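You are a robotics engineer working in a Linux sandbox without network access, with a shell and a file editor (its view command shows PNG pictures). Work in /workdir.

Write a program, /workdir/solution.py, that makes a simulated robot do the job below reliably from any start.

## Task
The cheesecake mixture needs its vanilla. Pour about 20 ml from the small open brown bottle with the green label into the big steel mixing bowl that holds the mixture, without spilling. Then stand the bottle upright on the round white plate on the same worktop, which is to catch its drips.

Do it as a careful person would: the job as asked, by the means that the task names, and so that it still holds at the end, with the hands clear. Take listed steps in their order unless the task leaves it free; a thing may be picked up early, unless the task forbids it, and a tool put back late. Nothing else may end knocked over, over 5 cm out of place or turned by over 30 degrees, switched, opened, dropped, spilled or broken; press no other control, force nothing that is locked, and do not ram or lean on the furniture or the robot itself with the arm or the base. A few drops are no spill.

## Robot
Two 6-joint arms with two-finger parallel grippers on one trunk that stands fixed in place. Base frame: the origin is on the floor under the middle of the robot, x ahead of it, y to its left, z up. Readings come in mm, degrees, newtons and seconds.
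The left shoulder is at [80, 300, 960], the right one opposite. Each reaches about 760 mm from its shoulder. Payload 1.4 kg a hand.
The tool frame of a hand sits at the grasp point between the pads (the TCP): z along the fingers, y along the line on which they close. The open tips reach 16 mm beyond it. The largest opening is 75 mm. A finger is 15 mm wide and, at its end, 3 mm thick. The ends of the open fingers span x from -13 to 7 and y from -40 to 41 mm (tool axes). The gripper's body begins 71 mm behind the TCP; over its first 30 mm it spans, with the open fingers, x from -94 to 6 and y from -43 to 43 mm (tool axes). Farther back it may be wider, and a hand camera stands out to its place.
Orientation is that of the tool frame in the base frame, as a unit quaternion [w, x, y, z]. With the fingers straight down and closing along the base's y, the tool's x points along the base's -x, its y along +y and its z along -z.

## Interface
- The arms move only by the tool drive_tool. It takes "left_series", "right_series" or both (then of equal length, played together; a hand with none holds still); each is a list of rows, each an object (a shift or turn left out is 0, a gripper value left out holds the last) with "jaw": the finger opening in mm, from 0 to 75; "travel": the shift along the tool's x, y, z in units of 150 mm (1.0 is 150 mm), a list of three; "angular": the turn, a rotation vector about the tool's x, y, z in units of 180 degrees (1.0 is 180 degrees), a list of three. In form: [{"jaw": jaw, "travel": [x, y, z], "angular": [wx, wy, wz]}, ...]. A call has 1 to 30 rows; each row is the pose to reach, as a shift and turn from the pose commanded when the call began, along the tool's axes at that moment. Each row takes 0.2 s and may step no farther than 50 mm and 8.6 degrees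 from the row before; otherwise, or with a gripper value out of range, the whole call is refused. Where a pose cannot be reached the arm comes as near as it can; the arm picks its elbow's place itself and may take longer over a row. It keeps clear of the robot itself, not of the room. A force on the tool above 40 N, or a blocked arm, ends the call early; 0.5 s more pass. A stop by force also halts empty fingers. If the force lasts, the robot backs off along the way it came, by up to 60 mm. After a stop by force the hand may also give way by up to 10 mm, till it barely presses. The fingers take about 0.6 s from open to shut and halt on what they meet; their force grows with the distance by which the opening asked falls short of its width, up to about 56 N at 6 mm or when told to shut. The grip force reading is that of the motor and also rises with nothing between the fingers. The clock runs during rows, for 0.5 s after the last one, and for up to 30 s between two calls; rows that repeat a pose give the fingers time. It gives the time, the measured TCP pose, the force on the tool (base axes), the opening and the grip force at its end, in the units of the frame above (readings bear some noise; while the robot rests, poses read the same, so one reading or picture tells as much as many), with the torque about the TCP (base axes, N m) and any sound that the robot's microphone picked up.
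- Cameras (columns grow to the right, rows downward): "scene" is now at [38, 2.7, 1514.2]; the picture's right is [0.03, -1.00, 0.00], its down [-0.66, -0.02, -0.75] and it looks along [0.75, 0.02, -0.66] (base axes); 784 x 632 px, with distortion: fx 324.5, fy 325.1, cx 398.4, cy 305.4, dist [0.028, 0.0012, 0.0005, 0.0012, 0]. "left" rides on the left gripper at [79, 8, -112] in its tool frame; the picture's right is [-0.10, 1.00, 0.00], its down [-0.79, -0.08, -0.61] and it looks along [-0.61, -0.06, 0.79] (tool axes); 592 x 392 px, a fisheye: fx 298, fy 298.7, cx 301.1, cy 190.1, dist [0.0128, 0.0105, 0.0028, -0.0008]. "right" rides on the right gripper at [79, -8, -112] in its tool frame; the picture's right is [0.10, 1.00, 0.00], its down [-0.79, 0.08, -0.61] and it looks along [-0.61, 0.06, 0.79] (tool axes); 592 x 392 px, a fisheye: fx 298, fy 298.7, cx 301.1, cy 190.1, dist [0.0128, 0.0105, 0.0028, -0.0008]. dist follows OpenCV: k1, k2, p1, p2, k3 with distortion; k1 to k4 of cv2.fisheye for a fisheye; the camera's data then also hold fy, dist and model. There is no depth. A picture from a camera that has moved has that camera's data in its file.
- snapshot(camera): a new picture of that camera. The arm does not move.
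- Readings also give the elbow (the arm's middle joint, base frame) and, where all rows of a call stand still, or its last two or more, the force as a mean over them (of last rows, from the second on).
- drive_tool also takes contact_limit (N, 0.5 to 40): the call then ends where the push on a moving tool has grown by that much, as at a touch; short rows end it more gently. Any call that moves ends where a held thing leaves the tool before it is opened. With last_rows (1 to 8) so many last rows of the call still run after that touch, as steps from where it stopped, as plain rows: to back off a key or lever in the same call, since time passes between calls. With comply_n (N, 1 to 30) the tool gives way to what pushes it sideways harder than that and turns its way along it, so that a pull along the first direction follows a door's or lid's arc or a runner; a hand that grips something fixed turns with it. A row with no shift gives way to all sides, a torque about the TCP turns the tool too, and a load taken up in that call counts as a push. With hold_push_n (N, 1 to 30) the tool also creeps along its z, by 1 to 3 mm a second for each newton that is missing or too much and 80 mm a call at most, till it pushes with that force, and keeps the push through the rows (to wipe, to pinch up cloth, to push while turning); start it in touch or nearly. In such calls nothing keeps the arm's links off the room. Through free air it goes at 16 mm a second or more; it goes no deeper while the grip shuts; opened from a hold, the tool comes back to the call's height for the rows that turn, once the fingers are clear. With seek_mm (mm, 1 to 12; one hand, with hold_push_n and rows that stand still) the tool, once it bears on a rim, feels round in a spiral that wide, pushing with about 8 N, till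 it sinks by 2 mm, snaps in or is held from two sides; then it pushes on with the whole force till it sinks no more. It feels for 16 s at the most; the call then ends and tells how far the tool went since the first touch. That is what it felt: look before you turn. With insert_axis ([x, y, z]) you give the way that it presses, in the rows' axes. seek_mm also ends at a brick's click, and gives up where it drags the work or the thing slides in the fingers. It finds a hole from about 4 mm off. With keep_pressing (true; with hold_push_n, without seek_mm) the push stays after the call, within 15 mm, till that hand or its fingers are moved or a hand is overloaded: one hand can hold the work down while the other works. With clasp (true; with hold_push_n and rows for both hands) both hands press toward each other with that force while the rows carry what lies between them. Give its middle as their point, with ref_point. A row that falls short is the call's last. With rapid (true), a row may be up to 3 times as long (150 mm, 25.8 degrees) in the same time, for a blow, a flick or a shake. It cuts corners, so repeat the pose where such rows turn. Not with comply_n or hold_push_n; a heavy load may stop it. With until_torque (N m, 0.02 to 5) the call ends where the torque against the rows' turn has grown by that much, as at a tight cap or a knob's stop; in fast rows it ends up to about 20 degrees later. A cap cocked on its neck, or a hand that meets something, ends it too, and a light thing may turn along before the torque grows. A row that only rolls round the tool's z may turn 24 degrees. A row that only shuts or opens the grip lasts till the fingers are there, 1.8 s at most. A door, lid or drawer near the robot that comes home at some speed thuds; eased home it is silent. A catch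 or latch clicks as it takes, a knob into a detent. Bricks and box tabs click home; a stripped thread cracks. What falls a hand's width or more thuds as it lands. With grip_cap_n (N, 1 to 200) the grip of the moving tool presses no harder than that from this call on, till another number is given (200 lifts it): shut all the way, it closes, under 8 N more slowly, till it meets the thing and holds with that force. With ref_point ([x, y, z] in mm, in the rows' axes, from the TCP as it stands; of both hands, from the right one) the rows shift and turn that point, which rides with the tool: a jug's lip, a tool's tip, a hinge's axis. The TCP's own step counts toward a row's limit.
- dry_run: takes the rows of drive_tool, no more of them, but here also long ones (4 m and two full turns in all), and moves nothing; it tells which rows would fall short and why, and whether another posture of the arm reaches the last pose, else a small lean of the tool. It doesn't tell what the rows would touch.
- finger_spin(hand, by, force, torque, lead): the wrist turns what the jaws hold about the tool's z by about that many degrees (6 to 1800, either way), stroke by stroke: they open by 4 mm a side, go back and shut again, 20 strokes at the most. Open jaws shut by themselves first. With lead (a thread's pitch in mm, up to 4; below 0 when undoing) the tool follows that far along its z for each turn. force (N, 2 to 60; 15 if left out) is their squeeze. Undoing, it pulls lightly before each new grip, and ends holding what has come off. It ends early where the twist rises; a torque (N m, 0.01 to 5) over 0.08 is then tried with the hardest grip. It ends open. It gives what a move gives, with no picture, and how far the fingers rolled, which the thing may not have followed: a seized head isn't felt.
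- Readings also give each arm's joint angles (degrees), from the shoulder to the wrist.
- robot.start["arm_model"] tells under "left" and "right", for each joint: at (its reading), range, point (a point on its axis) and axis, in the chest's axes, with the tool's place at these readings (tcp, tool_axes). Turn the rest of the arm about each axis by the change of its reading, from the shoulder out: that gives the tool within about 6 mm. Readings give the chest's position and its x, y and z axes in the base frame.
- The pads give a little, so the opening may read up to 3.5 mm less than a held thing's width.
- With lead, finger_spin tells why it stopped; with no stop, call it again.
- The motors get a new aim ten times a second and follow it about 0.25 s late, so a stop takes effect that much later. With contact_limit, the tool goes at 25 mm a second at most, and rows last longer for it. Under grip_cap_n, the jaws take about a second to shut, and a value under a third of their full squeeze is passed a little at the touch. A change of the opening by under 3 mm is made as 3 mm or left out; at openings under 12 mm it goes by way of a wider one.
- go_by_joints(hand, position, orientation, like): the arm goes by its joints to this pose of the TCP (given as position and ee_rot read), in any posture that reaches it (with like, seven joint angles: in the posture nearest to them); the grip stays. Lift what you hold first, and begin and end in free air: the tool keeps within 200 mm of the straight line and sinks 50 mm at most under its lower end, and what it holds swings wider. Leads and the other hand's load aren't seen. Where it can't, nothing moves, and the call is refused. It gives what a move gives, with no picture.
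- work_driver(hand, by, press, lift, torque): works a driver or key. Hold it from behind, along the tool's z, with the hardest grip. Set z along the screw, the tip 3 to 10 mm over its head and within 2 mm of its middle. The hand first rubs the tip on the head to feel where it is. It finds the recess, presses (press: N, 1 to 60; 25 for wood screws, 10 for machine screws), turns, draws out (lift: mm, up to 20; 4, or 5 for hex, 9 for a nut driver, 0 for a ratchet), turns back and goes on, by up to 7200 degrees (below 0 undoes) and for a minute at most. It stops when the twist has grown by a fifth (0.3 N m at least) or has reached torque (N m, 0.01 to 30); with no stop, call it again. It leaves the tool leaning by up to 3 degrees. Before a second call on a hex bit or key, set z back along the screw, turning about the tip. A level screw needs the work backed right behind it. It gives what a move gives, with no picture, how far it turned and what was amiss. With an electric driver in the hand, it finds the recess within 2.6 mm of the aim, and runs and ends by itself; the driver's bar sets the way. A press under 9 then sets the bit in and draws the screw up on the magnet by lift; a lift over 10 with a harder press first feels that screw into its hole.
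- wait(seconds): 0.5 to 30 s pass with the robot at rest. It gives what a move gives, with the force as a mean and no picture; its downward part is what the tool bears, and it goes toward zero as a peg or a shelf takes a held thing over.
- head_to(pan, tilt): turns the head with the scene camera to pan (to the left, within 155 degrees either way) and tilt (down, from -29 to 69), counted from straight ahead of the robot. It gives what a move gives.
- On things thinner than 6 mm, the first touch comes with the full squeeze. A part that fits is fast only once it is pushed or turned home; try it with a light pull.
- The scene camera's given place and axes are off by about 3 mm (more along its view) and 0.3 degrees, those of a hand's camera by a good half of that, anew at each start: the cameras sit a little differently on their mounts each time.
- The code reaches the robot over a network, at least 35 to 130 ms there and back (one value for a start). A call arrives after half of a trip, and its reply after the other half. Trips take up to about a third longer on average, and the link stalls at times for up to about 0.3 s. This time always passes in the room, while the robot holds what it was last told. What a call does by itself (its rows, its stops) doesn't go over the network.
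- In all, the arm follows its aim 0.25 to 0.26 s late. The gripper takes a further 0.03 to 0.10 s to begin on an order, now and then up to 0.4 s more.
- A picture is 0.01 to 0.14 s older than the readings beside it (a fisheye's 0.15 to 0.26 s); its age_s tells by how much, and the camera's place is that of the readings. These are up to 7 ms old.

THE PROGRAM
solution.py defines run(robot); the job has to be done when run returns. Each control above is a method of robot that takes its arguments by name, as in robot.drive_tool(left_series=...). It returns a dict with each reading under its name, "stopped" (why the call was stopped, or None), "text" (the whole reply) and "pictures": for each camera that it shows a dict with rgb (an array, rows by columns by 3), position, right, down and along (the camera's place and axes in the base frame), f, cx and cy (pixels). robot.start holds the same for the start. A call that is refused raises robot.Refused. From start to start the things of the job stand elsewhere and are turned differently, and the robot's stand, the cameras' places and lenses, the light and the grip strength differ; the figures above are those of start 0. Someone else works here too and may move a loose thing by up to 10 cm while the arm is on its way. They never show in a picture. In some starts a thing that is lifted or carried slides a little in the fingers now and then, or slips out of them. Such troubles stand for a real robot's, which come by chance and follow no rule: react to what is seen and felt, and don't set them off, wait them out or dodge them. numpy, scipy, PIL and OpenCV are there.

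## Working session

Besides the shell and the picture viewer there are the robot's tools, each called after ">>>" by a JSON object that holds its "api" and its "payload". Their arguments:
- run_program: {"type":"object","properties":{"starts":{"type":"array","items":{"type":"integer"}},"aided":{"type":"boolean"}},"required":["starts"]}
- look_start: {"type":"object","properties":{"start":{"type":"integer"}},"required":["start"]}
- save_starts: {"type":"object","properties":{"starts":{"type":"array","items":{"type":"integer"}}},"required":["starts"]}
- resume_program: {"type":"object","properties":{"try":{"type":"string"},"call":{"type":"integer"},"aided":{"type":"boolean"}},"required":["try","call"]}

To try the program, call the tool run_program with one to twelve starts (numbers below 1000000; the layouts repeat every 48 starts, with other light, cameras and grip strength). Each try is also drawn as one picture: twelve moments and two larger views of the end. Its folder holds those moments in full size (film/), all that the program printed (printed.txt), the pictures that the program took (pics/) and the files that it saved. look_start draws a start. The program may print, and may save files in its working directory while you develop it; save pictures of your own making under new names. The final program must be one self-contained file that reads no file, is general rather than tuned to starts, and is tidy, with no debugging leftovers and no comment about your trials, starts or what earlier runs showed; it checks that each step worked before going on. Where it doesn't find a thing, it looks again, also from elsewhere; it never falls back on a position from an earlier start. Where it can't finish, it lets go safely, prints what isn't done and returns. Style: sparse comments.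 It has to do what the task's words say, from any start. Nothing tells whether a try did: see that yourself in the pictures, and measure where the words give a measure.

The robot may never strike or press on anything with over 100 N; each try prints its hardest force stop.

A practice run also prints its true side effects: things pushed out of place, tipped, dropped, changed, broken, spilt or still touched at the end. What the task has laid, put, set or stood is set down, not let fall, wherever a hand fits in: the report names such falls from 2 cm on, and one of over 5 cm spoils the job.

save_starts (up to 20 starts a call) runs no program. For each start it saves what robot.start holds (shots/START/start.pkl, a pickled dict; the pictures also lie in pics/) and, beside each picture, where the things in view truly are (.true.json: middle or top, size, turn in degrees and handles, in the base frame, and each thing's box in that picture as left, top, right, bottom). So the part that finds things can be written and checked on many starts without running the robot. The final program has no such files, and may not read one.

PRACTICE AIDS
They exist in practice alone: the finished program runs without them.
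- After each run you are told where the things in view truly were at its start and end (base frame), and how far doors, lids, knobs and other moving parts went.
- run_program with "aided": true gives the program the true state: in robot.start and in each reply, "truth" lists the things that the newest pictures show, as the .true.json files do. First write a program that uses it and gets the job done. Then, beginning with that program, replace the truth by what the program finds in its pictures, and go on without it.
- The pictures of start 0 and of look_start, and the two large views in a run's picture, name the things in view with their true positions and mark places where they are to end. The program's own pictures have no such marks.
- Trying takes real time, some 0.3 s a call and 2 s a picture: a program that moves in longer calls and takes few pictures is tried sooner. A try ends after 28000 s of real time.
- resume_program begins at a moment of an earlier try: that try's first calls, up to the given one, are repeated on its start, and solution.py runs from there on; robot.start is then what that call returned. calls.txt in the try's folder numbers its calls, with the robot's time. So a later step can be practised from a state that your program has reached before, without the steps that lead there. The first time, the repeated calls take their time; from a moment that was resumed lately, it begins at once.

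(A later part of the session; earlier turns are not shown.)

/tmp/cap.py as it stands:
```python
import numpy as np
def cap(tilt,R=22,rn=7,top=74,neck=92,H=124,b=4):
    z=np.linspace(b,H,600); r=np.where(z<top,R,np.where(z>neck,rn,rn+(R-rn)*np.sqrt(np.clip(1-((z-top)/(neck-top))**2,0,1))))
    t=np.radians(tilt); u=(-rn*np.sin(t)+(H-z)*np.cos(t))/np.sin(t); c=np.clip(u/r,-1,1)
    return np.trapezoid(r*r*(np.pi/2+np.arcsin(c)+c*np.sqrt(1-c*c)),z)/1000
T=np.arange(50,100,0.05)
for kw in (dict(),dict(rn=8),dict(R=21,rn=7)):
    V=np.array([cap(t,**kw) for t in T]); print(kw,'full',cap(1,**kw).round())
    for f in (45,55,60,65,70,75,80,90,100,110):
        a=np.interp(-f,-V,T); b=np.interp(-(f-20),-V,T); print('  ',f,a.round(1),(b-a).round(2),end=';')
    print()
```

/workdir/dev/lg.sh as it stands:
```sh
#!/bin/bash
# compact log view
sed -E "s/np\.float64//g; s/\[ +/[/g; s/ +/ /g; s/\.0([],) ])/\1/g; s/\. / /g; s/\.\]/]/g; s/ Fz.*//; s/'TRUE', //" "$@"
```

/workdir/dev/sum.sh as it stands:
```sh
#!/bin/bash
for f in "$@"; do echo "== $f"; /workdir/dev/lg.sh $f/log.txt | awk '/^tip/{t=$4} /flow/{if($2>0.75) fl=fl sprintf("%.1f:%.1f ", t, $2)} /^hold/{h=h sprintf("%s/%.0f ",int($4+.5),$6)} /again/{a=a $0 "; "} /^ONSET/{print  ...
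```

>>> {"api": "run_program", "payload": {"starts": [1,2,3,9,12,20,43,56], "aided": true}}

```text
start 1: the program ran to its end; ended at 125 s after 245 calls; force stops 0; side effects: vanilla bottle tipped; spilled 45 ml or g; vanilla bottle is still touched; something was spilt; picture: runs/020_start1/film.png
truly, at the start (base frame, mm): vanilla extract bottle middle [549.0, 106.0, 962.0], turned -88.0 degrees; steel mixing bowl middle [685.0, 266.0, 973.0], turned -45.0 degrees; side plate middle [697.0, -187.0, 910.0], turned 126.0 degrees; hand mixer middle [463.0, 361.0, 1002.0], turned -26.0 degrees; beater middle [563.0, 294.0, 1057.0], turned 64.0 degrees; beater middle [579.0, 326.0, 1057.0], turned 64.0 degrees; front left ring key middle [678.0, 162.0, 903.0], slid to -0.0 (shut 0.0, open 2.0); back left ring key middle [697.0, 144.0, 903.0], slid to -0.0 (shut 0.0, open 2.0); front right ring key middle [715.0, 125.0, 903.0], slid to -0.0 (shut 0.0, open 2.0); back right ring key middle [733.0, 107.0, 903.0], slid to -0.0 (shut 0.0, open 2.0); right pan cupboard door middle [427.0, 321.0, 509.0], turned to 0.0 degrees (shut 0.0, open 92.0); hob minus key middle [759.0, 81.0, 903.0], slid to -0.0 (shut 0.0, open 2.0); bamboo chopping board middle [642.0, 542.0, 911.0], turned -47.0 degrees; hob plus key middle [779.0, 61.0, 903.0], slid to -0.0 (shut 0.0, open 2.0); strawberry middle [617.0, 589.0, 941.0], turned -25.0 degrees; top baking drawer middle [799.0, -170.0, 756.0], slid to 0.0 (shut 0.0, open 380.0)
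truly, at the end (base frame, mm): vanilla extract bottle middle [630.0, -34.0, 976.0], turned 42.0 degrees; steel mixing bowl middle [685.0, 266.0, 973.0], turned -45.0 degrees; side plate middle [697.0, -187.0, 910.0], turned 126.0 degrees; hob minus key middle [759.0, 81.0, 903.0], slid to -0.0 (shut 0.0, open 2.0); back right ring key middle [733.0, 107.0, 903.0], slid to -0.0 (shut 0.0, open 2.0); hob plus key middle [779.0, 61.0, 903.0], slid to -0.0 (shut 0.0, open 2.0); front right ring key middle [715.0, 125.0, 903.0], slid to -0.0 (shut 0.0, open 2.0); back left ring key middle [697.0, 144.0, 903.0], slid to -0.0 (shut 0.0, open 2.0); hob power key middle [805.0, 35.0, 903.0], slid to -0.0 (shut 0.0, open 2.0); front left ring key middle [678.0, 162.0, 903.0], slid to -0.0 (shut 0.0, open 2.0); black bottle cap middle [820.0, -113.0, 908.0], turned -45.0 degrees; top baking drawer middle [799.0, -170.0, 756.0], slid to 0.0 (shut 0.0, open 380.0); mixer cord middle [881.0, 151.0, 909.0]; beater middle [563.0, 294.0, 1057.0], turned 64.0 degrees; beater middle [579.0, 326.0, 1057.0], turned 64.0 degrees; measuring cup middle [1026.0, -100.0, 928.0], turned -80.0 degrees
truly, parts that move: front left ring key slides from 0 (shut) to 2 (open) mm: -0 at the start, -0 to -0 on the way, -0 at the end; back left ring key slides from 0 (shut) to 2 (open) mm: -0 at the start, -0 to -0 on the way, -0 at the end; front right ring key slides from 0 (shut) to 2 (open) mm: -0 at the start, -0 to -0 on the way, -0 at the end; back right ring key slides from 0 (shut) to 2 (open) mm: -0 at the start, -0 to -0 on the way, -0 at the end; right pan cupboard door turns from 0 (shut) to 92 (open) degrees: 0 at the start, 0 to 0 on the way, 0 at the end; hob minus key slides from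 0 (shut) to 2 (open) mm: -0 at the start, -0 to -0 on the way, -0 at the end; hob plus key slides from 0 (shut) to 2 (open) mm: -0 at the start, -0 to -0 on the way, -0 at the end; top baking drawer slides from 0 (shut) to 380 (open) mm: 0 at the start, 0 to 0 on the way, 0 at the end
The vanilla is poured and the bottle stands on the plate.

start 2: the program ran to its end; ended at 114 s after 258 calls; force stops 0; side effects: vanilla bottle tipped; spilled 42 ml or g; vanilla bottle is still touched; something was spilt; picture: runs/020_start2/film.png
truly, at the start (base frame, mm): vanilla extract bottle middle [581.0, 60.0, 962.0], turned -159.0 degrees; steel mixing bowl middle [685.0, 266.0, 973.0], turned -45.0 degrees; side plate middle [706.0, -228.0, 910.0], turned -146.0 degrees; hand mixer middle [463.0, 361.0, 1002.0], turned -26.0 degrees; beater middle [563.0, 294.0, 1057.0], turned 64.0 degrees; beater middle [579.0, 326.0, 1057.0], turned 64.0 degrees; front left ring key middle [678.0, 162.0, 903.0], slid to -0.0 (shut 0.0, open 2.0); back left ring key middle [697.0, 144.0, 903.0], slid to -0.0 (shut 0.0, open 2.0); front right ring key middle [715.0, 125.0, 903.0], slid to -0.0 (shut 0.0, open 2.0); right pan cupboard door middle [427.0, 321.0, 509.0], turned to 0.0 degrees (shut 0.0, open 92.0); bamboo chopping board middle [642.0, 542.0, 911.0], turned -47.0 degrees; strawberry middle [617.0, 589.0, 941.0], turned -25.0 degrees; top baking drawer middle [799.0, -170.0, 756.0], slid to 0.0 (shut 0.0, open 380.0)
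truly, at the end (base frame, mm): vanilla extract bottle middle [571.0, -28.0, 1003.0], turned 157.0 degrees; steel mixing bowl middle [685.0, 266.0, 973.0], turned -45.0 degrees; side plate middle [706.0, -228.0, 910.0], turned -146.0 degrees; front right ring key middle [715.0, 125.0, 903.0], slid to -0.0 (shut 0.0, open 2.0); back right ring key middle [733.0, 107.0, 903.0], slid to -0.0 (shut 0.0, open 2.0); back left ring key middle [697.0, 144.0, 903.0], slid to -0.0 (shut 0.0, open 2.0); hob minus key middle [759.0, 81.0, 903.0], slid to -0.0 (shut 0.0, open 2.0); front left ring key middle [678.0, 162.0, 903.0], slid to -0.0 (shut 0.0, open 2.0); hob plus key middle [779.0, 61.0, 903.0], slid to -0.0 (shut 0.0, open 2.0); hob power key middle [805.0, 35.0, 903.0], slid to -0.0 (shut 0.0, open 2.0); black bottle cap middle [820.0, -113.0, 908.0], turned -45.0 degrees; beater middle [563.0, 294.0, 1057.0], turned 64.0 degrees; beater middle [579.0, 326.0, 1057.0], turned 64.0 degrees; top baking drawer middle [799.0, -170.0, 756.0], slid to 0.0 (shut 0.0, open 380.0); mixer cord middle [881.0, 151.0, 909.0]; hand mixer middle [463.0, 361.0, 1002.0], turned -26.0 degrees
truly, parts that move: front left ring key slides from 0 (shut) to 2 (open) mm: -0 at the start, -0 to -0 on the way, -0 at the end; back left ring key slides from 0 (shut) to 2 (open) mm: -0 at the start, -0 to -0 on the way, -0 at the end; front right ring key slides from 0 (shut) to 2 (open) mm: -0 at the start, -0 to -0 on the way, -0 at the end; right pan cupboard door turns from 0 (shut) to 92 (open) degrees: 0 at the start, 0 to 0 on the way, 0 at the end; top baking drawer slides from 0 (shut) to 380 (open) mm: 0 at the start, 0 to 0 on the way, 0 at the end; back right ring key slides from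 0 (shut) to 2 (open) mm: -0 at the start, -0 to -0 on the way, -0 at the end; hob minus key slides from 0 (shut) to 2 (open) mm: -0 at the start, -0 to -0 on the way, -0 at the end; hob plus key slides from 0 (shut) to 2 (open) mm: -0 at the start, -0 to -0 on the way, -0 at the end
The vanilla is poured and the bottle stands on the plate.

start 3: the program ran to its end; ended at 115 s after 284 calls; force stops 0; side effects: vanilla bottle tipped; spilled 33 ml or g; vanilla bottle is still touched; something was spilt; picture: runs/020_start3/film.png
truly, at the start (base frame, mm): vanilla extract bottle middle [648.0, -40.0, 962.0], turned 86.0 degrees; steel mixing bowl middle [649.0, 231.0, 973.0], turned -45.0 degrees; side plate middle [614.0, -225.0, 910.0], turned -42.0 degrees; mixer speed switch middle [368.0, 355.0, 1014.0], slid to -0.0 (shut 0.0, open 21.0); hand mixer middle [428.0, 326.0, 1002.0], turned -26.0 degrees; beater middle [528.0, 258.0, 1057.0], turned 64.0 degrees; beater middle [543.0, 291.0, 1057.0], turned 64.0 degrees; front left ring key middle [643.0, 127.0, 903.0], slid to -0.0 (shut 0.0, open 2.0); right pan cupboard door middle [391.0, 286.0, 509.0], turned to 0.0 degrees (shut 0.0, open 92.0); back left ring key middle [661.0, 108.0, 903.0], slid to -0.0 (shut 0.0, open 2.0); top baking drawer middle [764.0, -205.0, 756.0], slid to 0.0 (shut 0.0, open 380.0); bamboo chopping board middle [607.0, 507.0, 911.0], turned -47.0 degrees; front right ring key middle [680.0, 90.0, 903.0], slid to -0.0 (shut 0.0, open 2.0); black bottle cap middle [785.0, -148.0, 908.0], turned -45.0 degrees; strawberry middle [582.0, 554.0, 941.0], turned -25.0 degrees; back right ring key middle [698.0, 71.0, 903.0], slid to -0.0 (shut 0.0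, open 2.0)
truly, at the end (base frame, mm): vanilla extract bottle middle [566.0, -58.0, 1007.0], turned -166.0 degrees; steel mixing bowl middle [649.0, 231.0, 973.0], turned -45.0 degrees; side plate middle [614.0, -225.0, 910.0], turned -42.0 degrees; back right ring key middle [698.0, 71.0, 903.0], slid to -0.0 (shut 0.0, open 2.0); front right ring key middle [680.0, 90.0, 903.0], slid to -0.0 (shut 0.0, open 2.0); hob minus key middle [724.0, 45.0, 903.0], slid to -0.0 (shut 0.0, open 2.0); back left ring key middle [661.0, 108.0, 903.0], slid to -0.0 (shut 0.0, open 2.0); hob plus key middle [744.0, 25.0, 903.0], slid to -0.0 (shut 0.0, open 2.0); front left ring key middle [643.0, 127.0, 903.0], slid to -0.0 (shut 0.0, open 2.0); hob power key middle [770.0, -1.0, 903.0], slid to -0.0 (shut 0.0, open 2.0); black bottle cap middle [785.0, -148.0, 908.0], turned -45.0 degrees; beater middle [528.0, 258.0, 1057.0], turned 64.0 degrees; beater middle [543.0, 291.0, 1057.0], turned 64.0 degrees; top baking drawer middle [764.0, -205.0, 756.0], slid to 0.0 (shut 0.0, open 380.0); mixer cord middle [846.0, 116.0, 909.0]; hand mixer middle [428.0, 326.0, 1002.0], turned -26.0 degrees
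truly, parts that move: mixer speed switch slides from 0 (shut) to 21 (open) mm: -0 at the start, -0 to -0 on the way, -0 at the end; front left ring key slides from 0 (shut) to 2 (open) mm: -0 at the start, -0 to -0 on the way, -0 at the end; right pan cupboard door turns from 0 (shut) to 92 (open) degrees: 0 at the start, 0 to 0 on the way, 0 at the end; back left ring key slides from 0 (shut) to 2 (open) mm: -0 at the start, -0 to -0 on the way, -0 at the end; top baking drawer slides from 0 (shut) to 380 (open) mm: 0 at the start, 0 to 0 on the way, 0 at the end; front right ring key slides from 0 (shut) to 2 (open) mm: -0 at the start, -0 to -0 on the way, -0 at the end; back right ring key slides from 0 (shut) to 2 (open) mm: -0 at the start, -0 to -0 on the way, -0 at the end; hob minus key slides from 0 (shut) to 2 (open) mm: -0 at the start, -0 to -0 on the way, -0 at the end
The vanilla is poured and the bottle stands on the plate.

start 9: the program ran to its end; ended at 138 s after 284 calls; force stops 0; side effects: vanilla bottle tipped; spilled 41 ml or g; vanilla bottle is still touched; something was spilt; picture: runs/020_start9/film.png
truly, at the start (base frame, mm): vanilla extract bottle middle [586.0, -47.0, 962.0], turned 159.0 degrees; steel mixing bowl middle [685.0, 266.0, 973.0], turned -45.0 degrees; side plate middle [668.0, -209.0, 910.0], turned 130.0 degrees; hand mixer middle [463.0, 361.0, 1002.0], turned -26.0 degrees; beater middle [563.0, 294.0, 1057.0], turned 64.0 degrees; beater middle [579.0, 326.0, 1057.0], turned 64.0 degrees; front left ring key middle [678.0, 162.0, 903.0], slid to -0.0 (shut 0.0, open 2.0); back left ring key middle [697.0, 144.0, 903.0], slid to -0.0 (shut 0.0, open 2.0); front right ring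 key middle [715.0, 125.0, 903.0], slid to -0.0 (shut 0.0, open 2.0); back right ring key middle [733.0, 107.0, 903.0], slid to -0.0 (shut 0.0, open 2.0); right pan cupboard door middle [427.0, 321.0, 509.0], turned to 0.0 degrees (shut 0.0, open 92.0); hob minus key middle [759.0, 81.0, 903.0], slid to -0.0 (shut 0.0, open 2.0); bamboo chopping board middle [642.0, 542.0, 911.0], turned -47.0 degrees; hob plus key middle [779.0, 61.0, 903.0], slid to -0.0 (shut 0.0, open 2.0); strawberry middle [617.0, 589.0, 941.0], turned -25.0 degrees; top baking drawer middle [799.0, -170.0, 756.0], slid to 0.0 (shut 0.0, open 380.0)
truly, at the end (base frame, mm): vanilla extract bottle middle [600.0, -29.0, 1008.0], turned 150.0 degrees; steel mixing bowl middle [685.0, 266.0, 973.0], turned -45.0 degrees; side plate middle [668.0, -209.0, 910.0], turned 130.0 degrees; back right ring key middle [733.0, 107.0, 903.0], slid to -0.0 (shut 0.0, open 2.0); front right ring key middle [715.0, 125.0, 903.0], slid to -0.0 (shut 0.0, open 2.0); hob minus key middle [759.0, 81.0, 903.0], slid to -0.0 (shut 0.0, open 2.0); back left ring key middle [697.0, 144.0, 903.0], slid to -0.0 (shut 0.0, open 2.0); hob plus key middle [779.0, 61.0, 903.0], slid to -0.0 (shut 0.0, open 2.0); front left ring key middle [678.0, 162.0, 903.0], slid to -0.0 (shut 0.0, open 2.0); hob power key middle [805.0, 35.0, 903.0], slid to -0.0 (shut 0.0, open 2.0); black bottle cap middle [820.0, -113.0, 908.0], turned -45.0 degrees; beater middle [563.0, 294.0, 1057.0], turned 64.0 degrees; top baking drawer middle [799.0, -170.0, 756.0], slid to 0.0 (shut 0.0, open 380.0); beater middle [579.0, 326.0, 1057.0], turned 64.0 degrees; mixer cord middle [881.0, 151.0, 909.0]; hand mixer middle [463.0, 361.0, 1002.0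], turned -26.0 degrees
truly, parts that move: front left ring key slides from 0 (shut) to 2 (open) mm: -0 at the start, -0 to -0 on the way, -0 at the end; back left ring key slides from 0 (shut) to 2 (open) mm: -0 at the start, -0 to -0 on the way, -0 at the end; front right ring key slides from 0 (shut) to 2 (open) mm: -0 at the start, -0 to -0 on the way, -0 at the end; back right ring key slides from 0 (shut) to 2 (open) mm: -0 at the start, -0 to -0 on the way, -0 at the end; right pan cupboard door turns from 0 (shut) to 92 (open) degrees: 0 at the start, 0 to 0 on the way, 0 at the end; hob minus key slides from 0 (shut) to 2 (open) mm: -0 at the start, -0 to -0 on the way, -0 at the end; hob plus key slides from 0 (shut) to 2 (open) mm: -0 at the start, -0 to -0 on the way, -0 at the end; top baking drawer slides from 0 (shut) to 380 (open) mm: 0 at the start, 0 to 0 on the way, 0 at the end
The vanilla is poured and the bottle stands on the plate.

start 12: the program ran to its end; ended at 116 s after 319 calls; force stops 0; side effects: vanilla bottle tipped; spilled 36 ml or g; vanilla bottle is still touched; something was spilt; picture: runs/020_start12/film.png
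truly, at the start (base frame, mm): vanilla extract bottle middle [563.0, 55.0, 962.0], turned 173.0 degrees; steel mixing bowl middle [720.0, 302.0, 973.0], turned -45.0 degrees; side plate middle [692.0, -132.0, 910.0], turned -152.0 degrees; mixer speed switch middle [438.0, 425.0, 1014.0], slid to -0.0 (shut 0.0, open 21.0); hand mixer middle [498.0, 397.0, 1002.0], turned -26.0 degrees; beater eject button middle [444.0, 423.0, 1062.0], slid to -0.0 (shut 0.0, open 5.0); beater middle [599.0, 329.0, 1057.0], turned 64.0 degrees; beater middle [614.0, 361.0, 1057.0], turned 64.0 degrees; right pan cupboard door middle [462.0, 357.0, 509.0], turned to 0.0 degrees (shut 0.0, open 92.0); front left ring key middle [713.0, 197.0, 903.0], slid to -0.0 (shut 0.0, open 2.0); back left ring key middle [732.0, 179.0, 903.0], slid to -0.0 (shut 0.0, open 2.0); dessert glass middle [449.0, 723.0, 941.0], turned -45.0 degrees
truly, at the end (base frame, mm): vanilla extract bottle middle [645.0, 14.0, 1012.0], turned 148.0 degrees; steel mixing bowl middle [720.0, 302.0, 973.0], turned -45.0 degrees; side plate middle [692.0, -132.0, 910.0], turned -152.0 degrees; back right ring key middle [769.0, 142.0, 903.0], slid to -0.0 (shut 0.0, open 2.0); hob minus key middle [795.0, 116.0, 903.0], slid to -0.0 (shut 0.0, open 2.0); front right ring key middle [750.0, 161.0, 903.0], slid to -0.0 (shut 0.0, open 2.0); back left ring key middle [732.0, 179.0, 903.0], slid to -0.0 (shut 0.0, open 2.0); hob plus key middle [815.0, 96.0, 903.0], slid to -0.0 (shut 0.0, open 2.0); front left ring key middle [713.0, 197.0, 903.0], slid to -0.0 (shut 0.0, open 2.0); hob power key middle [841.0, 70.0, 903.0], slid to -0.0 (shut 0.0, open 2.0); black bottle cap middle [856.0, -78.0, 908.0],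 turned -45.0 degrees; beater middle [599.0, 329.0, 1057.0], turned 64.0 degrees; beater middle [614.0, 361.0, 1057.0], turned 64.0 degrees; mixer cord middle [916.0, 187.0, 909.0]; top baking drawer middle [835.0, -134.0, 756.0], slid to 0.0 (shut 0.0, open 380.0); hand mixer middle [498.0, 397.0, 1002.0], turned -26.0 degrees
truly, parts that move: mixer speed switch slides from 0 (shut) to 21 (open) mm: -0 at the start, -0 to -0 on the way, -0 at the end; beater eject button slides from 0 (shut) to 5 (open) mm: -0 at the start, -0 to -0 on the way, -0 at the end; right pan cupboard door turns from 0 (shut) to 92 (open) degrees: 0 at the start, 0 to 0 on the way, 0 at the end; front left ring key slides from 0 (shut) to 2 (open) mm: -0 at the start, -0 to -0 on the way, -0 at the end; back left ring key slides from 0 (shut) to 2 (open) mm: -0 at the start, -0 to -0 on the way, -0 at the end; front right ring key slides from 0 (shut) to 2 (open) mm: -0 at the start, -0 to -0 on the way, -0 at the end; back right ring key slides from 0 (shut) to 2 (open) mm: -0 at the start, -0 to -0 on the way, -0 at the end; hob minus key slides from 0 (shut) to 2 (open) mm: -0 at the start, -0 to -0 on the way, -0 at the end
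The vanilla is poured and the bottle stands on the plate.

start 20: the program ran to its end; ended at 114 s after 324 calls; force stops 0; side effects: vanilla bottle tipped; spilled 40 ml or g; vanilla bottle is still touched; something was spilt; picture: runs/020_start20/film.png
truly, at the start (base frame, mm): vanilla extract bottle middle [508.0, 127.0, 962.0], turned -21.0 degrees; steel mixing bowl middle [649.0, 302.0, 973.0], turned -45.0 degrees; side plate middle [571.0, -61.0, 910.0], turned 22.0 degrees; mixer speed switch middle [368.0, 425.0, 1014.0], slid to -0.0 (shut 0.0, open 21.0); hand mixer middle [428.0, 397.0, 1002.0], turned -26.0 degrees; beater middle [528.0, 329.0, 1057.0], turned 64.0 degrees; beater middle [543.0, 361.0, 1057.0], turned 64.0 degrees; front left ring key middle [643.0, 197.0, 903.0], slid to -0.0 (shut 0.0, open 2.0); back left ring key middle [661.0, 179.0, 903.0], slid to -0.0 (shut 0.0, open 2.0); right pan cupboard door middle [391.0, 357.0, 509.0], turned to 0.0 degrees (shut 0.0, open 92.0); front right ring key middle [680.0, 161.0, 903.0], slid to -0.0 (shut 0.0, open 2.0); bamboo chopping board middle [607.0, 577.0, 911.0], turned -47.0 degrees; back right ring key middle [698.0, 142.0, 903.0], slid to -0.0 (shut 0.0, open 2.0); top baking drawer middle [764.0, -134.0, 756.0], slid to 0.0 (shut 0.0, open 380.0); strawberry middle [582.0, 624.0, 941.0], turned -25.0 degrees; black bottle cap middle [785.0, -78.0, 908.0], turned -45.0 degrees
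truly, at the end (base frame, mm): vanilla extract bottle middle [577.0, 0.0, 1000.0], turned -17.0 degrees; steel mixing bowl middle [649.0, 302.0, 973.0], turned -45.0 degrees; side plate middle [571.0, -61.0, 910.0], turned 22.0 degrees; back right ring key middle [698.0, 142.0, 903.0], slid to -0.0 (shut 0.0, open 2.0); hob minus key middle [724.0, 116.0, 903.0], slid to -0.0 (shut 0.0, open 2.0); front right ring key middle [680.0, 161.0, 903.0], slid to -0.0 (shut 0.0, open 2.0); hob plus key middle [744.0, 96.0, 903.0], slid to -0.0 (shut 0.0, open 2.0); back left ring key middle [661.0, 179.0, 903.0], slid to -0.0 (shut 0.0, open 2.0); hob power key middle [770.0, 70.0, 903.0], slid to -0.0 (shut 0.0, open 2.0); front left ring key middle [643.0, 197.0, 903.0], slid to -0.0 (shut 0.0, open 2.0); black bottle cap middle [785.0, -78.0, 908.0], turned -45.0 degrees; beater middle [528.0, 329.0, 1057.0], turned 64.0 degrees; top baking drawer middle [764.0, -134.0, 756.0], slid to 0.0 (shut 0.0, open 380.0); mixer cord middle [846.0, 187.0, 909.0]; beater middle [543.0, 361.0, 1057.0], turned 64.0 degrees; hand mixer middle [428.0, 397.0, 1002.0], turned -26.0 degrees
truly, parts that move: mixer speed switch slides from 0 (shut) to 21 (open) mm: -0 at the start, -0 to -0 on the way, -0 at the end; front left ring key slides from 0 (shut) to 2 (open) mm: -0 at the start, -0 to -0 on the way, -0 at the end; back left ring key slides from 0 (shut) to 2 (open) mm: -0 at the start, -0 to -0 on the way, -0 at the end; right pan cupboard door turns from 0 (shut) to 92 (open) degrees: 0 at the start, 0 to 0 on the way, 0 at the end; front right ring key slides from 0 (shut) to 2 (open) mm: -0 at the start, -0 to -0 on the way, -0 at the end; back right ring key slides from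 0 (shut) to 2 (open) mm: -0 at the start, -0 to -0 on the way, -0 at the end; top baking drawer slides from 0 (shut) to 380 (open) mm: 0 at the start, 0 to 0 on the way, 0 at the end; hob minus key slides from 0 (shut) to 2 (open) mm: -0 at the start, -0 to -0 on the way, -0 at the end
The vanilla is poured and the bottle stands on the plate.

start 43: the program ran to its end; ended at 122 s after 224 calls; force stops 0; side effects: vanilla bottle tipped; spilled 52 ml or g; vanilla bottle is still touched; something was spilt; picture: runs/020_start43/film.png
truly, at the start (base frame, mm): vanilla extract bottle middle [667.0, 1.0, 962.0], turned -100.0 degrees; steel mixing bowl middle [685.0, 266.0, 973.0], turned -45.0 degrees; side plate middle [704.0, -246.0, 910.0], turned 30.0 degrees; hand mixer middle [463.0, 361.0, 1002.0], turned -26.0 degrees; beater middle [563.0, 294.0, 1057.0], turned 64.0 degrees; beater middle [579.0, 326.0, 1057.0], turned 64.0 degrees; front left ring key middle [678.0, 162.0, 903.0], slid to -0.0 (shut 0.0, open 2.0); back left ring key middle [697.0, 144.0, 903.0], slid to -0.0 (shut 0.0, open 2.0); front right ring key middle [715.0, 125.0, 903.0], slid to -0.0 (shut 0.0, open 2.0); back right ring key middle [733.0, 107.0, 903.0], slid to -0.0 (shut 0.0, open 2.0); right pan cupboard door middle [427.0, 321.0, 509.0], turned to 0.0 degrees (shut 0.0, open 92.0); hob minus key middle [759.0, 81.0, 903.0], slid to -0.0 (shut 0.0, open 2.0); bamboo chopping board middle [642.0, 542.0, 911.0], turned -47.0 degrees; hob plus key middle [779.0, 61.0, 903.0], slid to -0.0 (shut 0.0, open 2.0); strawberry middle [617.0, 589.0, 941.0], turned -25.0 degrees; top baking drawer middle [799.0, -170.0, 756.0], slid to 0.0 (shut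 0.0, open 380.0)
truly, at the end (base frame, mm): vanilla extract bottle middle [611.0, -35.0, 997.0], turned 27.0 degrees; steel mixing bowl middle [685.0, 266.0, 973.0], turned -45.0 degrees; side plate middle [704.0, -246.0, 910.0], turned 30.0 degrees; back right ring key middle [733.0, 107.0, 903.0], slid to -0.0 (shut 0.0, open 2.0); hob minus key middle [759.0, 81.0, 903.0], slid to -0.0 (shut 0.0, open 2.0); front right ring key middle [715.0, 125.0, 903.0], slid to -0.0 (shut 0.0, open 2.0); hob plus key middle [779.0, 61.0, 903.0], slid to -0.0 (shut 0.0, open 2.0); back left ring key middle [697.0, 144.0, 903.0], slid to -0.0 (shut 0.0, open 2.0); hob power key middle [805.0, 35.0, 903.0], slid to -0.0 (shut 0.0, open 2.0); front left ring key middle [678.0, 162.0, 903.0], slid to -0.0 (shut 0.0, open 2.0); black bottle cap middle [820.0, -113.0, 908.0], turned -45.0 degrees; beater middle [563.0, 294.0, 1057.0], turned 64.0 degrees; top baking drawer middle [799.0, -170.0, 756.0], slid to 0.0 (shut 0.0, open 380.0); mixer cord middle [881.0, 151.0, 909.0]; beater middle [579.0, 326.0, 1057.0], turned 64.0 degrees; measuring cup middle [1026.0, -100.0, 928.0], turned -80.0 degrees
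truly, parts that move: front left ring key slides from 0 (shut) to 2 (open) mm: -0 at the start, -0 to -0 on the way, -0 at the end; back left ring key slides from 0 (shut) to 2 (open) mm: -0 at the start, -0 to -0 on the way, -0 at the end; front right ring key slides from 0 (shut) to 2 (open) mm: -0 at the start, -0 to -0 on the way, -0 at the end; back right ring key slides from 0 (shut) to 2 (open) mm: -0 at the start, -0 to -0 on the way, -0 at the end; right pan cupboard door turns from 0 (shut) to 92 (open) degrees: 0 at the start, 0 to 0 on the way, 0 at the end; hob minus key slides from 0 (shut) to 2 (open) mm: -0 at the start, -0 to -0 on the way, -0 at the end; hob plus key slides from 0 (shut) to 2 (open) mm: -0 at the start, -0 to -0 on the way, -0 at the end; top baking drawer slides from 0 (shut) to 380 (open) mm: 0 at the start, 0 to 0 on the way, 0 at the end
The vanilla is poured and the bottle stands on the plate.

start 56: the program ran to its end; ended at 111 s after 241 calls; force stops 0; side effects: vanilla bottle tipped; spilled 52 ml or g; vanilla bottle is still touched; something was spilt; picture: runs/020_start56/film.png
truly, at the start (base frame, mm): vanilla extract bottle middle [540.0, -59.0, 962.0], turned -81.0 degrees; steel mixing bowl middle [649.0, 231.0, 973.0], turned -45.0 degrees; side plate middle [638.0, -232.0, 910.0], turned 125.0 degrees; mixer speed switch middle [368.0, 355.0, 1014.0], slid to -0.0 (shut 0.0, open 21.0); hand mixer middle [428.0, 326.0, 1002.0], turned -26.0 degrees; beater middle [528.0, 258.0, 1057.0], turned 64.0 degrees; beater middle [543.0, 291.0, 1057.0], turned 64.0 degrees; front left ring key middle [643.0, 127.0, 903.0], slid to -0.0 (shut 0.0, open 2.0); back left ring key middle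 [661.0, 108.0, 903.0], slid to -0.0 (shut 0.0, open 2.0); right pan cupboard door middle [391.0, 286.0, 509.0], turned to 0.0 degrees (shut 0.0, open 92.0); top baking drawer middle [764.0, -205.0, 756.0], slid to 0.0 (shut 0.0, open 380.0); bamboo chopping board middle [607.0, 507.0, 911.0], turned -47.0 degrees; front right ring key middle [680.0, 90.0, 903.0], slid to -0.0 (shut 0.0, open 2.0); dessert glass middle [378.0, 653.0, 941.0], turned -45.0 degrees; black bottle cap middle [785.0, -148.0, 908.0], turned -45.0 degrees; strawberry middle [582.0, 554.0, 941.0], turned -25.0 degrees
truly, at the end (base frame, mm): vanilla extract bottle middle [575.0, -65.0, 1010.0], turned -3.0 degrees; steel mixing bowl middle [649.0, 231.0, 973.0], turned -45.0 degrees; side plate middle [638.0, -232.0, 910.0], turned 125.0 degrees; back right ring key middle [698.0, 71.0, 903.0], slid to -0.0 (shut 0.0, open 2.0); hob minus key middle [724.0, 45.0, 903.0], slid to -0.0 (shut 0.0, open 2.0); front right ring key middle [680.0, 90.0, 903.0], slid to -0.0 (shut 0.0, open 2.0); hob plus key middle [744.0, 25.0, 903.0], slid to -0.0 (shut 0.0, open 2.0); back left ring key middle [661.0, 108.0, 903.0], slid to -0.0 (shut 0.0, open 2.0); front left ring key middle [643.0, 127.0, 903.0], slid to -0.0 (shut 0.0, open 2.0); hob power key middle [770.0, -1.0, 903.0], slid to -0.0 (shut 0.0, open 2.0); black bottle cap middle [785.0, -148.0, 908.0], turned -45.0 degrees; beater middle [528.0, 258.0, 1057.0], turned 64.0 degrees; top baking drawer middle [764.0, -205.0, 756.0], slid to 0.0 (shut 0.0, open 380.0); mixer cord middle [846.0, 116.0, 909.0]; beater middle [543.0, 291.0, 1057.0], turned 64.0 degrees; hand mixer middle [428.0, 326.0, 1002.0], turned -26.0 degrees
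truly, parts that move: mixer speed switch slides from 0 (shut) to 21 (open) mm: -0 at the start, -0 to -0 on the way, -0 at the end; front left ring key slides from 0 (shut) to 2 (open) mm: -0 at the start, -0 to -0 on the way, -0 at the end; back left ring key slides from 0 (shut) to 2 (open) mm: -0 at the start, -0 to -0 on the way, -0 at the end; right pan cupboard door turns from 0 (shut) to 92 (open) degrees: 0 at the start, 0 to 0 on the way, 0 at the end; top baking drawer slides from 0 (shut) to 380 (open) mm: 0 at the start, 0 to 0 on the way, 0 at the end; front right ring key slides from 0 (shut) to 2 (open) mm: -0 at the start, -0 to -0 on the way, -0 at the end; back right ring key slides from 0 (shut) to 2 (open) mm: -0 at the start, -0 to -0 on the way, -0 at the end; hob minus key slides from 0 (shut) to 2 (open) mm: -0 at the start, -0 to -0 on the way, -0 at the end
The vanilla is poured and the bottle stands on the plate.
```

```bash
cd /workdir; dev/sum.sh runs/020_*; cat dev/off.py; python3 dev/off.py runs/020_*; cat dev/cap.py
```

```text
== runs/020_start1
 82.7:0.9 82.7:0.8 84.8:0.9 85.3:0.8 85.6:2.1 86.3:2.2 ONSET 85.45 error -1.64
 END 90.03 goal 89.96 84.8
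 51/29 51/29 51/28 55/28 52/29 
 bowl again [17 -13 121] 0.37; 
== runs/020_start12
 85.8:0.9 86.0:1.3 86.5:1.3 ONSET 85.86 error 0.52
 END 90.94 goal 90.67 77.0
 47/27 47/27 47/27 47/27 47/26 
 bowl again [-2 -6 118] 0.42; 
== runs/020_start2
 81.1:0.8 82.1:0.8 83.2:1.4 83.8:1.3 ONSET 83.29 error 0.84
 END 88.04 goal 87.83 74.7
 ODD ['left hand out of reach,approached as far as the arm can: row 5 (row 5: the arm is stretched; short by 26 mm and 0 degrees)']
 51/26 51/28 47/28 50/29 52/30 
 bowl again [-19 -3 119] 0.41; 
== runs/020_start20
 86.1:1.1 86.6:1.6 ONSET 85.86 error 0.01
 END 90.69 goal 90.61 74.2
 49/26 49/27 49/27 50/26 50/27 
 bowl again [8 -12 127] 0.47; 
== runs/020_start3
 78.9:0.8 85.2:1.8 85.7:2.2 ONSET 84.93 error -0.15
 END 89.91 goal 89.56 75.2
 48/28 47/27 48/29 48/29 49/28 
 bowl again [-5 -5 121] 0.49; 
== runs/020_start43
 84.7:2.0 85.2:1.8 ONSET 84.34 error -1.32
 END 88.93 goal 88.77 81.7
 51/27 50/28 51/27 57/28 57/30 
 bowl again [-4 -11 135] 0.44; 
== runs/020_start56
 82.8:0.9 84.0:1.4 84.3:1.9 ONSET 83.8 error -0.57
 END 88.51 goal 88.25 71.3
 51/26 50/28 50/28 50/28 51/28 
 bowl again [-7 -5 131] 0.45; 
== runs/020_start9
 83.3:1.1 84.9:1.6 85.1:0.8 85.5:1.4 ONSET 84.59 error 0.09
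 END 89.4 goal 89.2 97.5
 51/26 50/28 51/28 50/28 50/28 
 bowl again [-2 -5 125] 0.41; 
import sys,re,numpy as np
def parse(f):
    T=[];on=end=None
    for l in open(f):
        m=re.match(r'tip (\S+) -> (\S+) read (\S+) t (\S+) \(\[.*?\], (\S+),',l)
        if m and float(m[1])>0: T.append([float(m[i]) for i in (2,3,4,5)])
        if l.startswith('ONSET'): on=float(l.split()[1])
        if l.startswith('END'): end=float(l.split()[1])
    return np.array(T),on,end
if __name__=='__main__':
  for f in sys.argv[1:]:
    T,on,end=parse(f+'/log.txt'); d=T[:,3]-T[:,0]
    k=np.polyfit(T[:,0]-85,d,1)
    o=d[-12:].mean()
    print(f, f'true-est {o:.2f} (slope {k[0]:.3f}, at85 {k[1]:.2f}) true-read {(T[:,3]-T[:,1])[-12:].mean():.2f} onset {on+o:.1f} end {end+o:.1f}')
runs/020_start1 true-est -1.93 (slope -0.040, at85 -1.84) true-read -7.98 onset 83.5 end 88.1
runs/020_start12 true-est 0.43 (slope -0.001, at85 0.41) true-read -0.19 onset 86.3 end 91.4
runs/020_start2 true-est 1.47 (slope 0.102, at85 1.56) true-read 0.31 onset 84.8 end 89.5
runs/020_start20 true-est -0.49 (slope -0.009, at85 -0.52) true-read -1.64 onset 85.4 end 90.2
runs/020_start3 true-est 0.72 (slope 0.011, at85 0.73) true-read -2.14 onset 85.7 end 90.6
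runs/020_start43 true-est -1.15 (slope 0.010, at85 -1.13) true-read -0.92 onset 83.2 end 87.8
runs/020_start56 true-est -0.94 (slope -0.002, at85 -0.93) true-read -1.22 onset 82.9 end 87.6
runs/020_start9 true-est 0.67 (slope 0.030, at85 0.62) true-read 1.52 onset 85.3 end 90.1
import sys; sys.path.insert(0,'/workdir/dev')
from off import *
REM={'011':{2:47,3:40,9:52,12:41,20:44,43:55},'013':{1:49,2:41,9:47,12:31,20:37,43:56},'017':{1:58,2:36,3:40,5:25,9:46,12:30,20:39,43:67,56:61}}
FILL={1:72,2:62,3:61,8:70,9:68,12:56,20:59,43:77,56:75,5:0}
rows=[]
for r,d in REM.items():
    for s,rem in d.items():
        T,on,end=parse(f'/workdir/runs/{r}_start{s}/log.txt'); o=(T[:,3]-T[:,0])[-12:].mean()
        end=end or T[-1,0]
        rows.append((end+o,rem,(on or 0)+o,FILL[s],r,s,T[-1,2]-T[np.argmin(abs(T[:,0]-on)),2]))
for e,rem,on,f,r,s,dt in sorted(rows): print(f'{r} s{s:<3} end {e:.1f} rem {rem} model {65.5*np.exp((84-e)/11.6):.1f} | onset {on:.1f} fill {f} model {65.5*np.exp((84-on)/11.6):.1f} dt {dt:.1f}')
```

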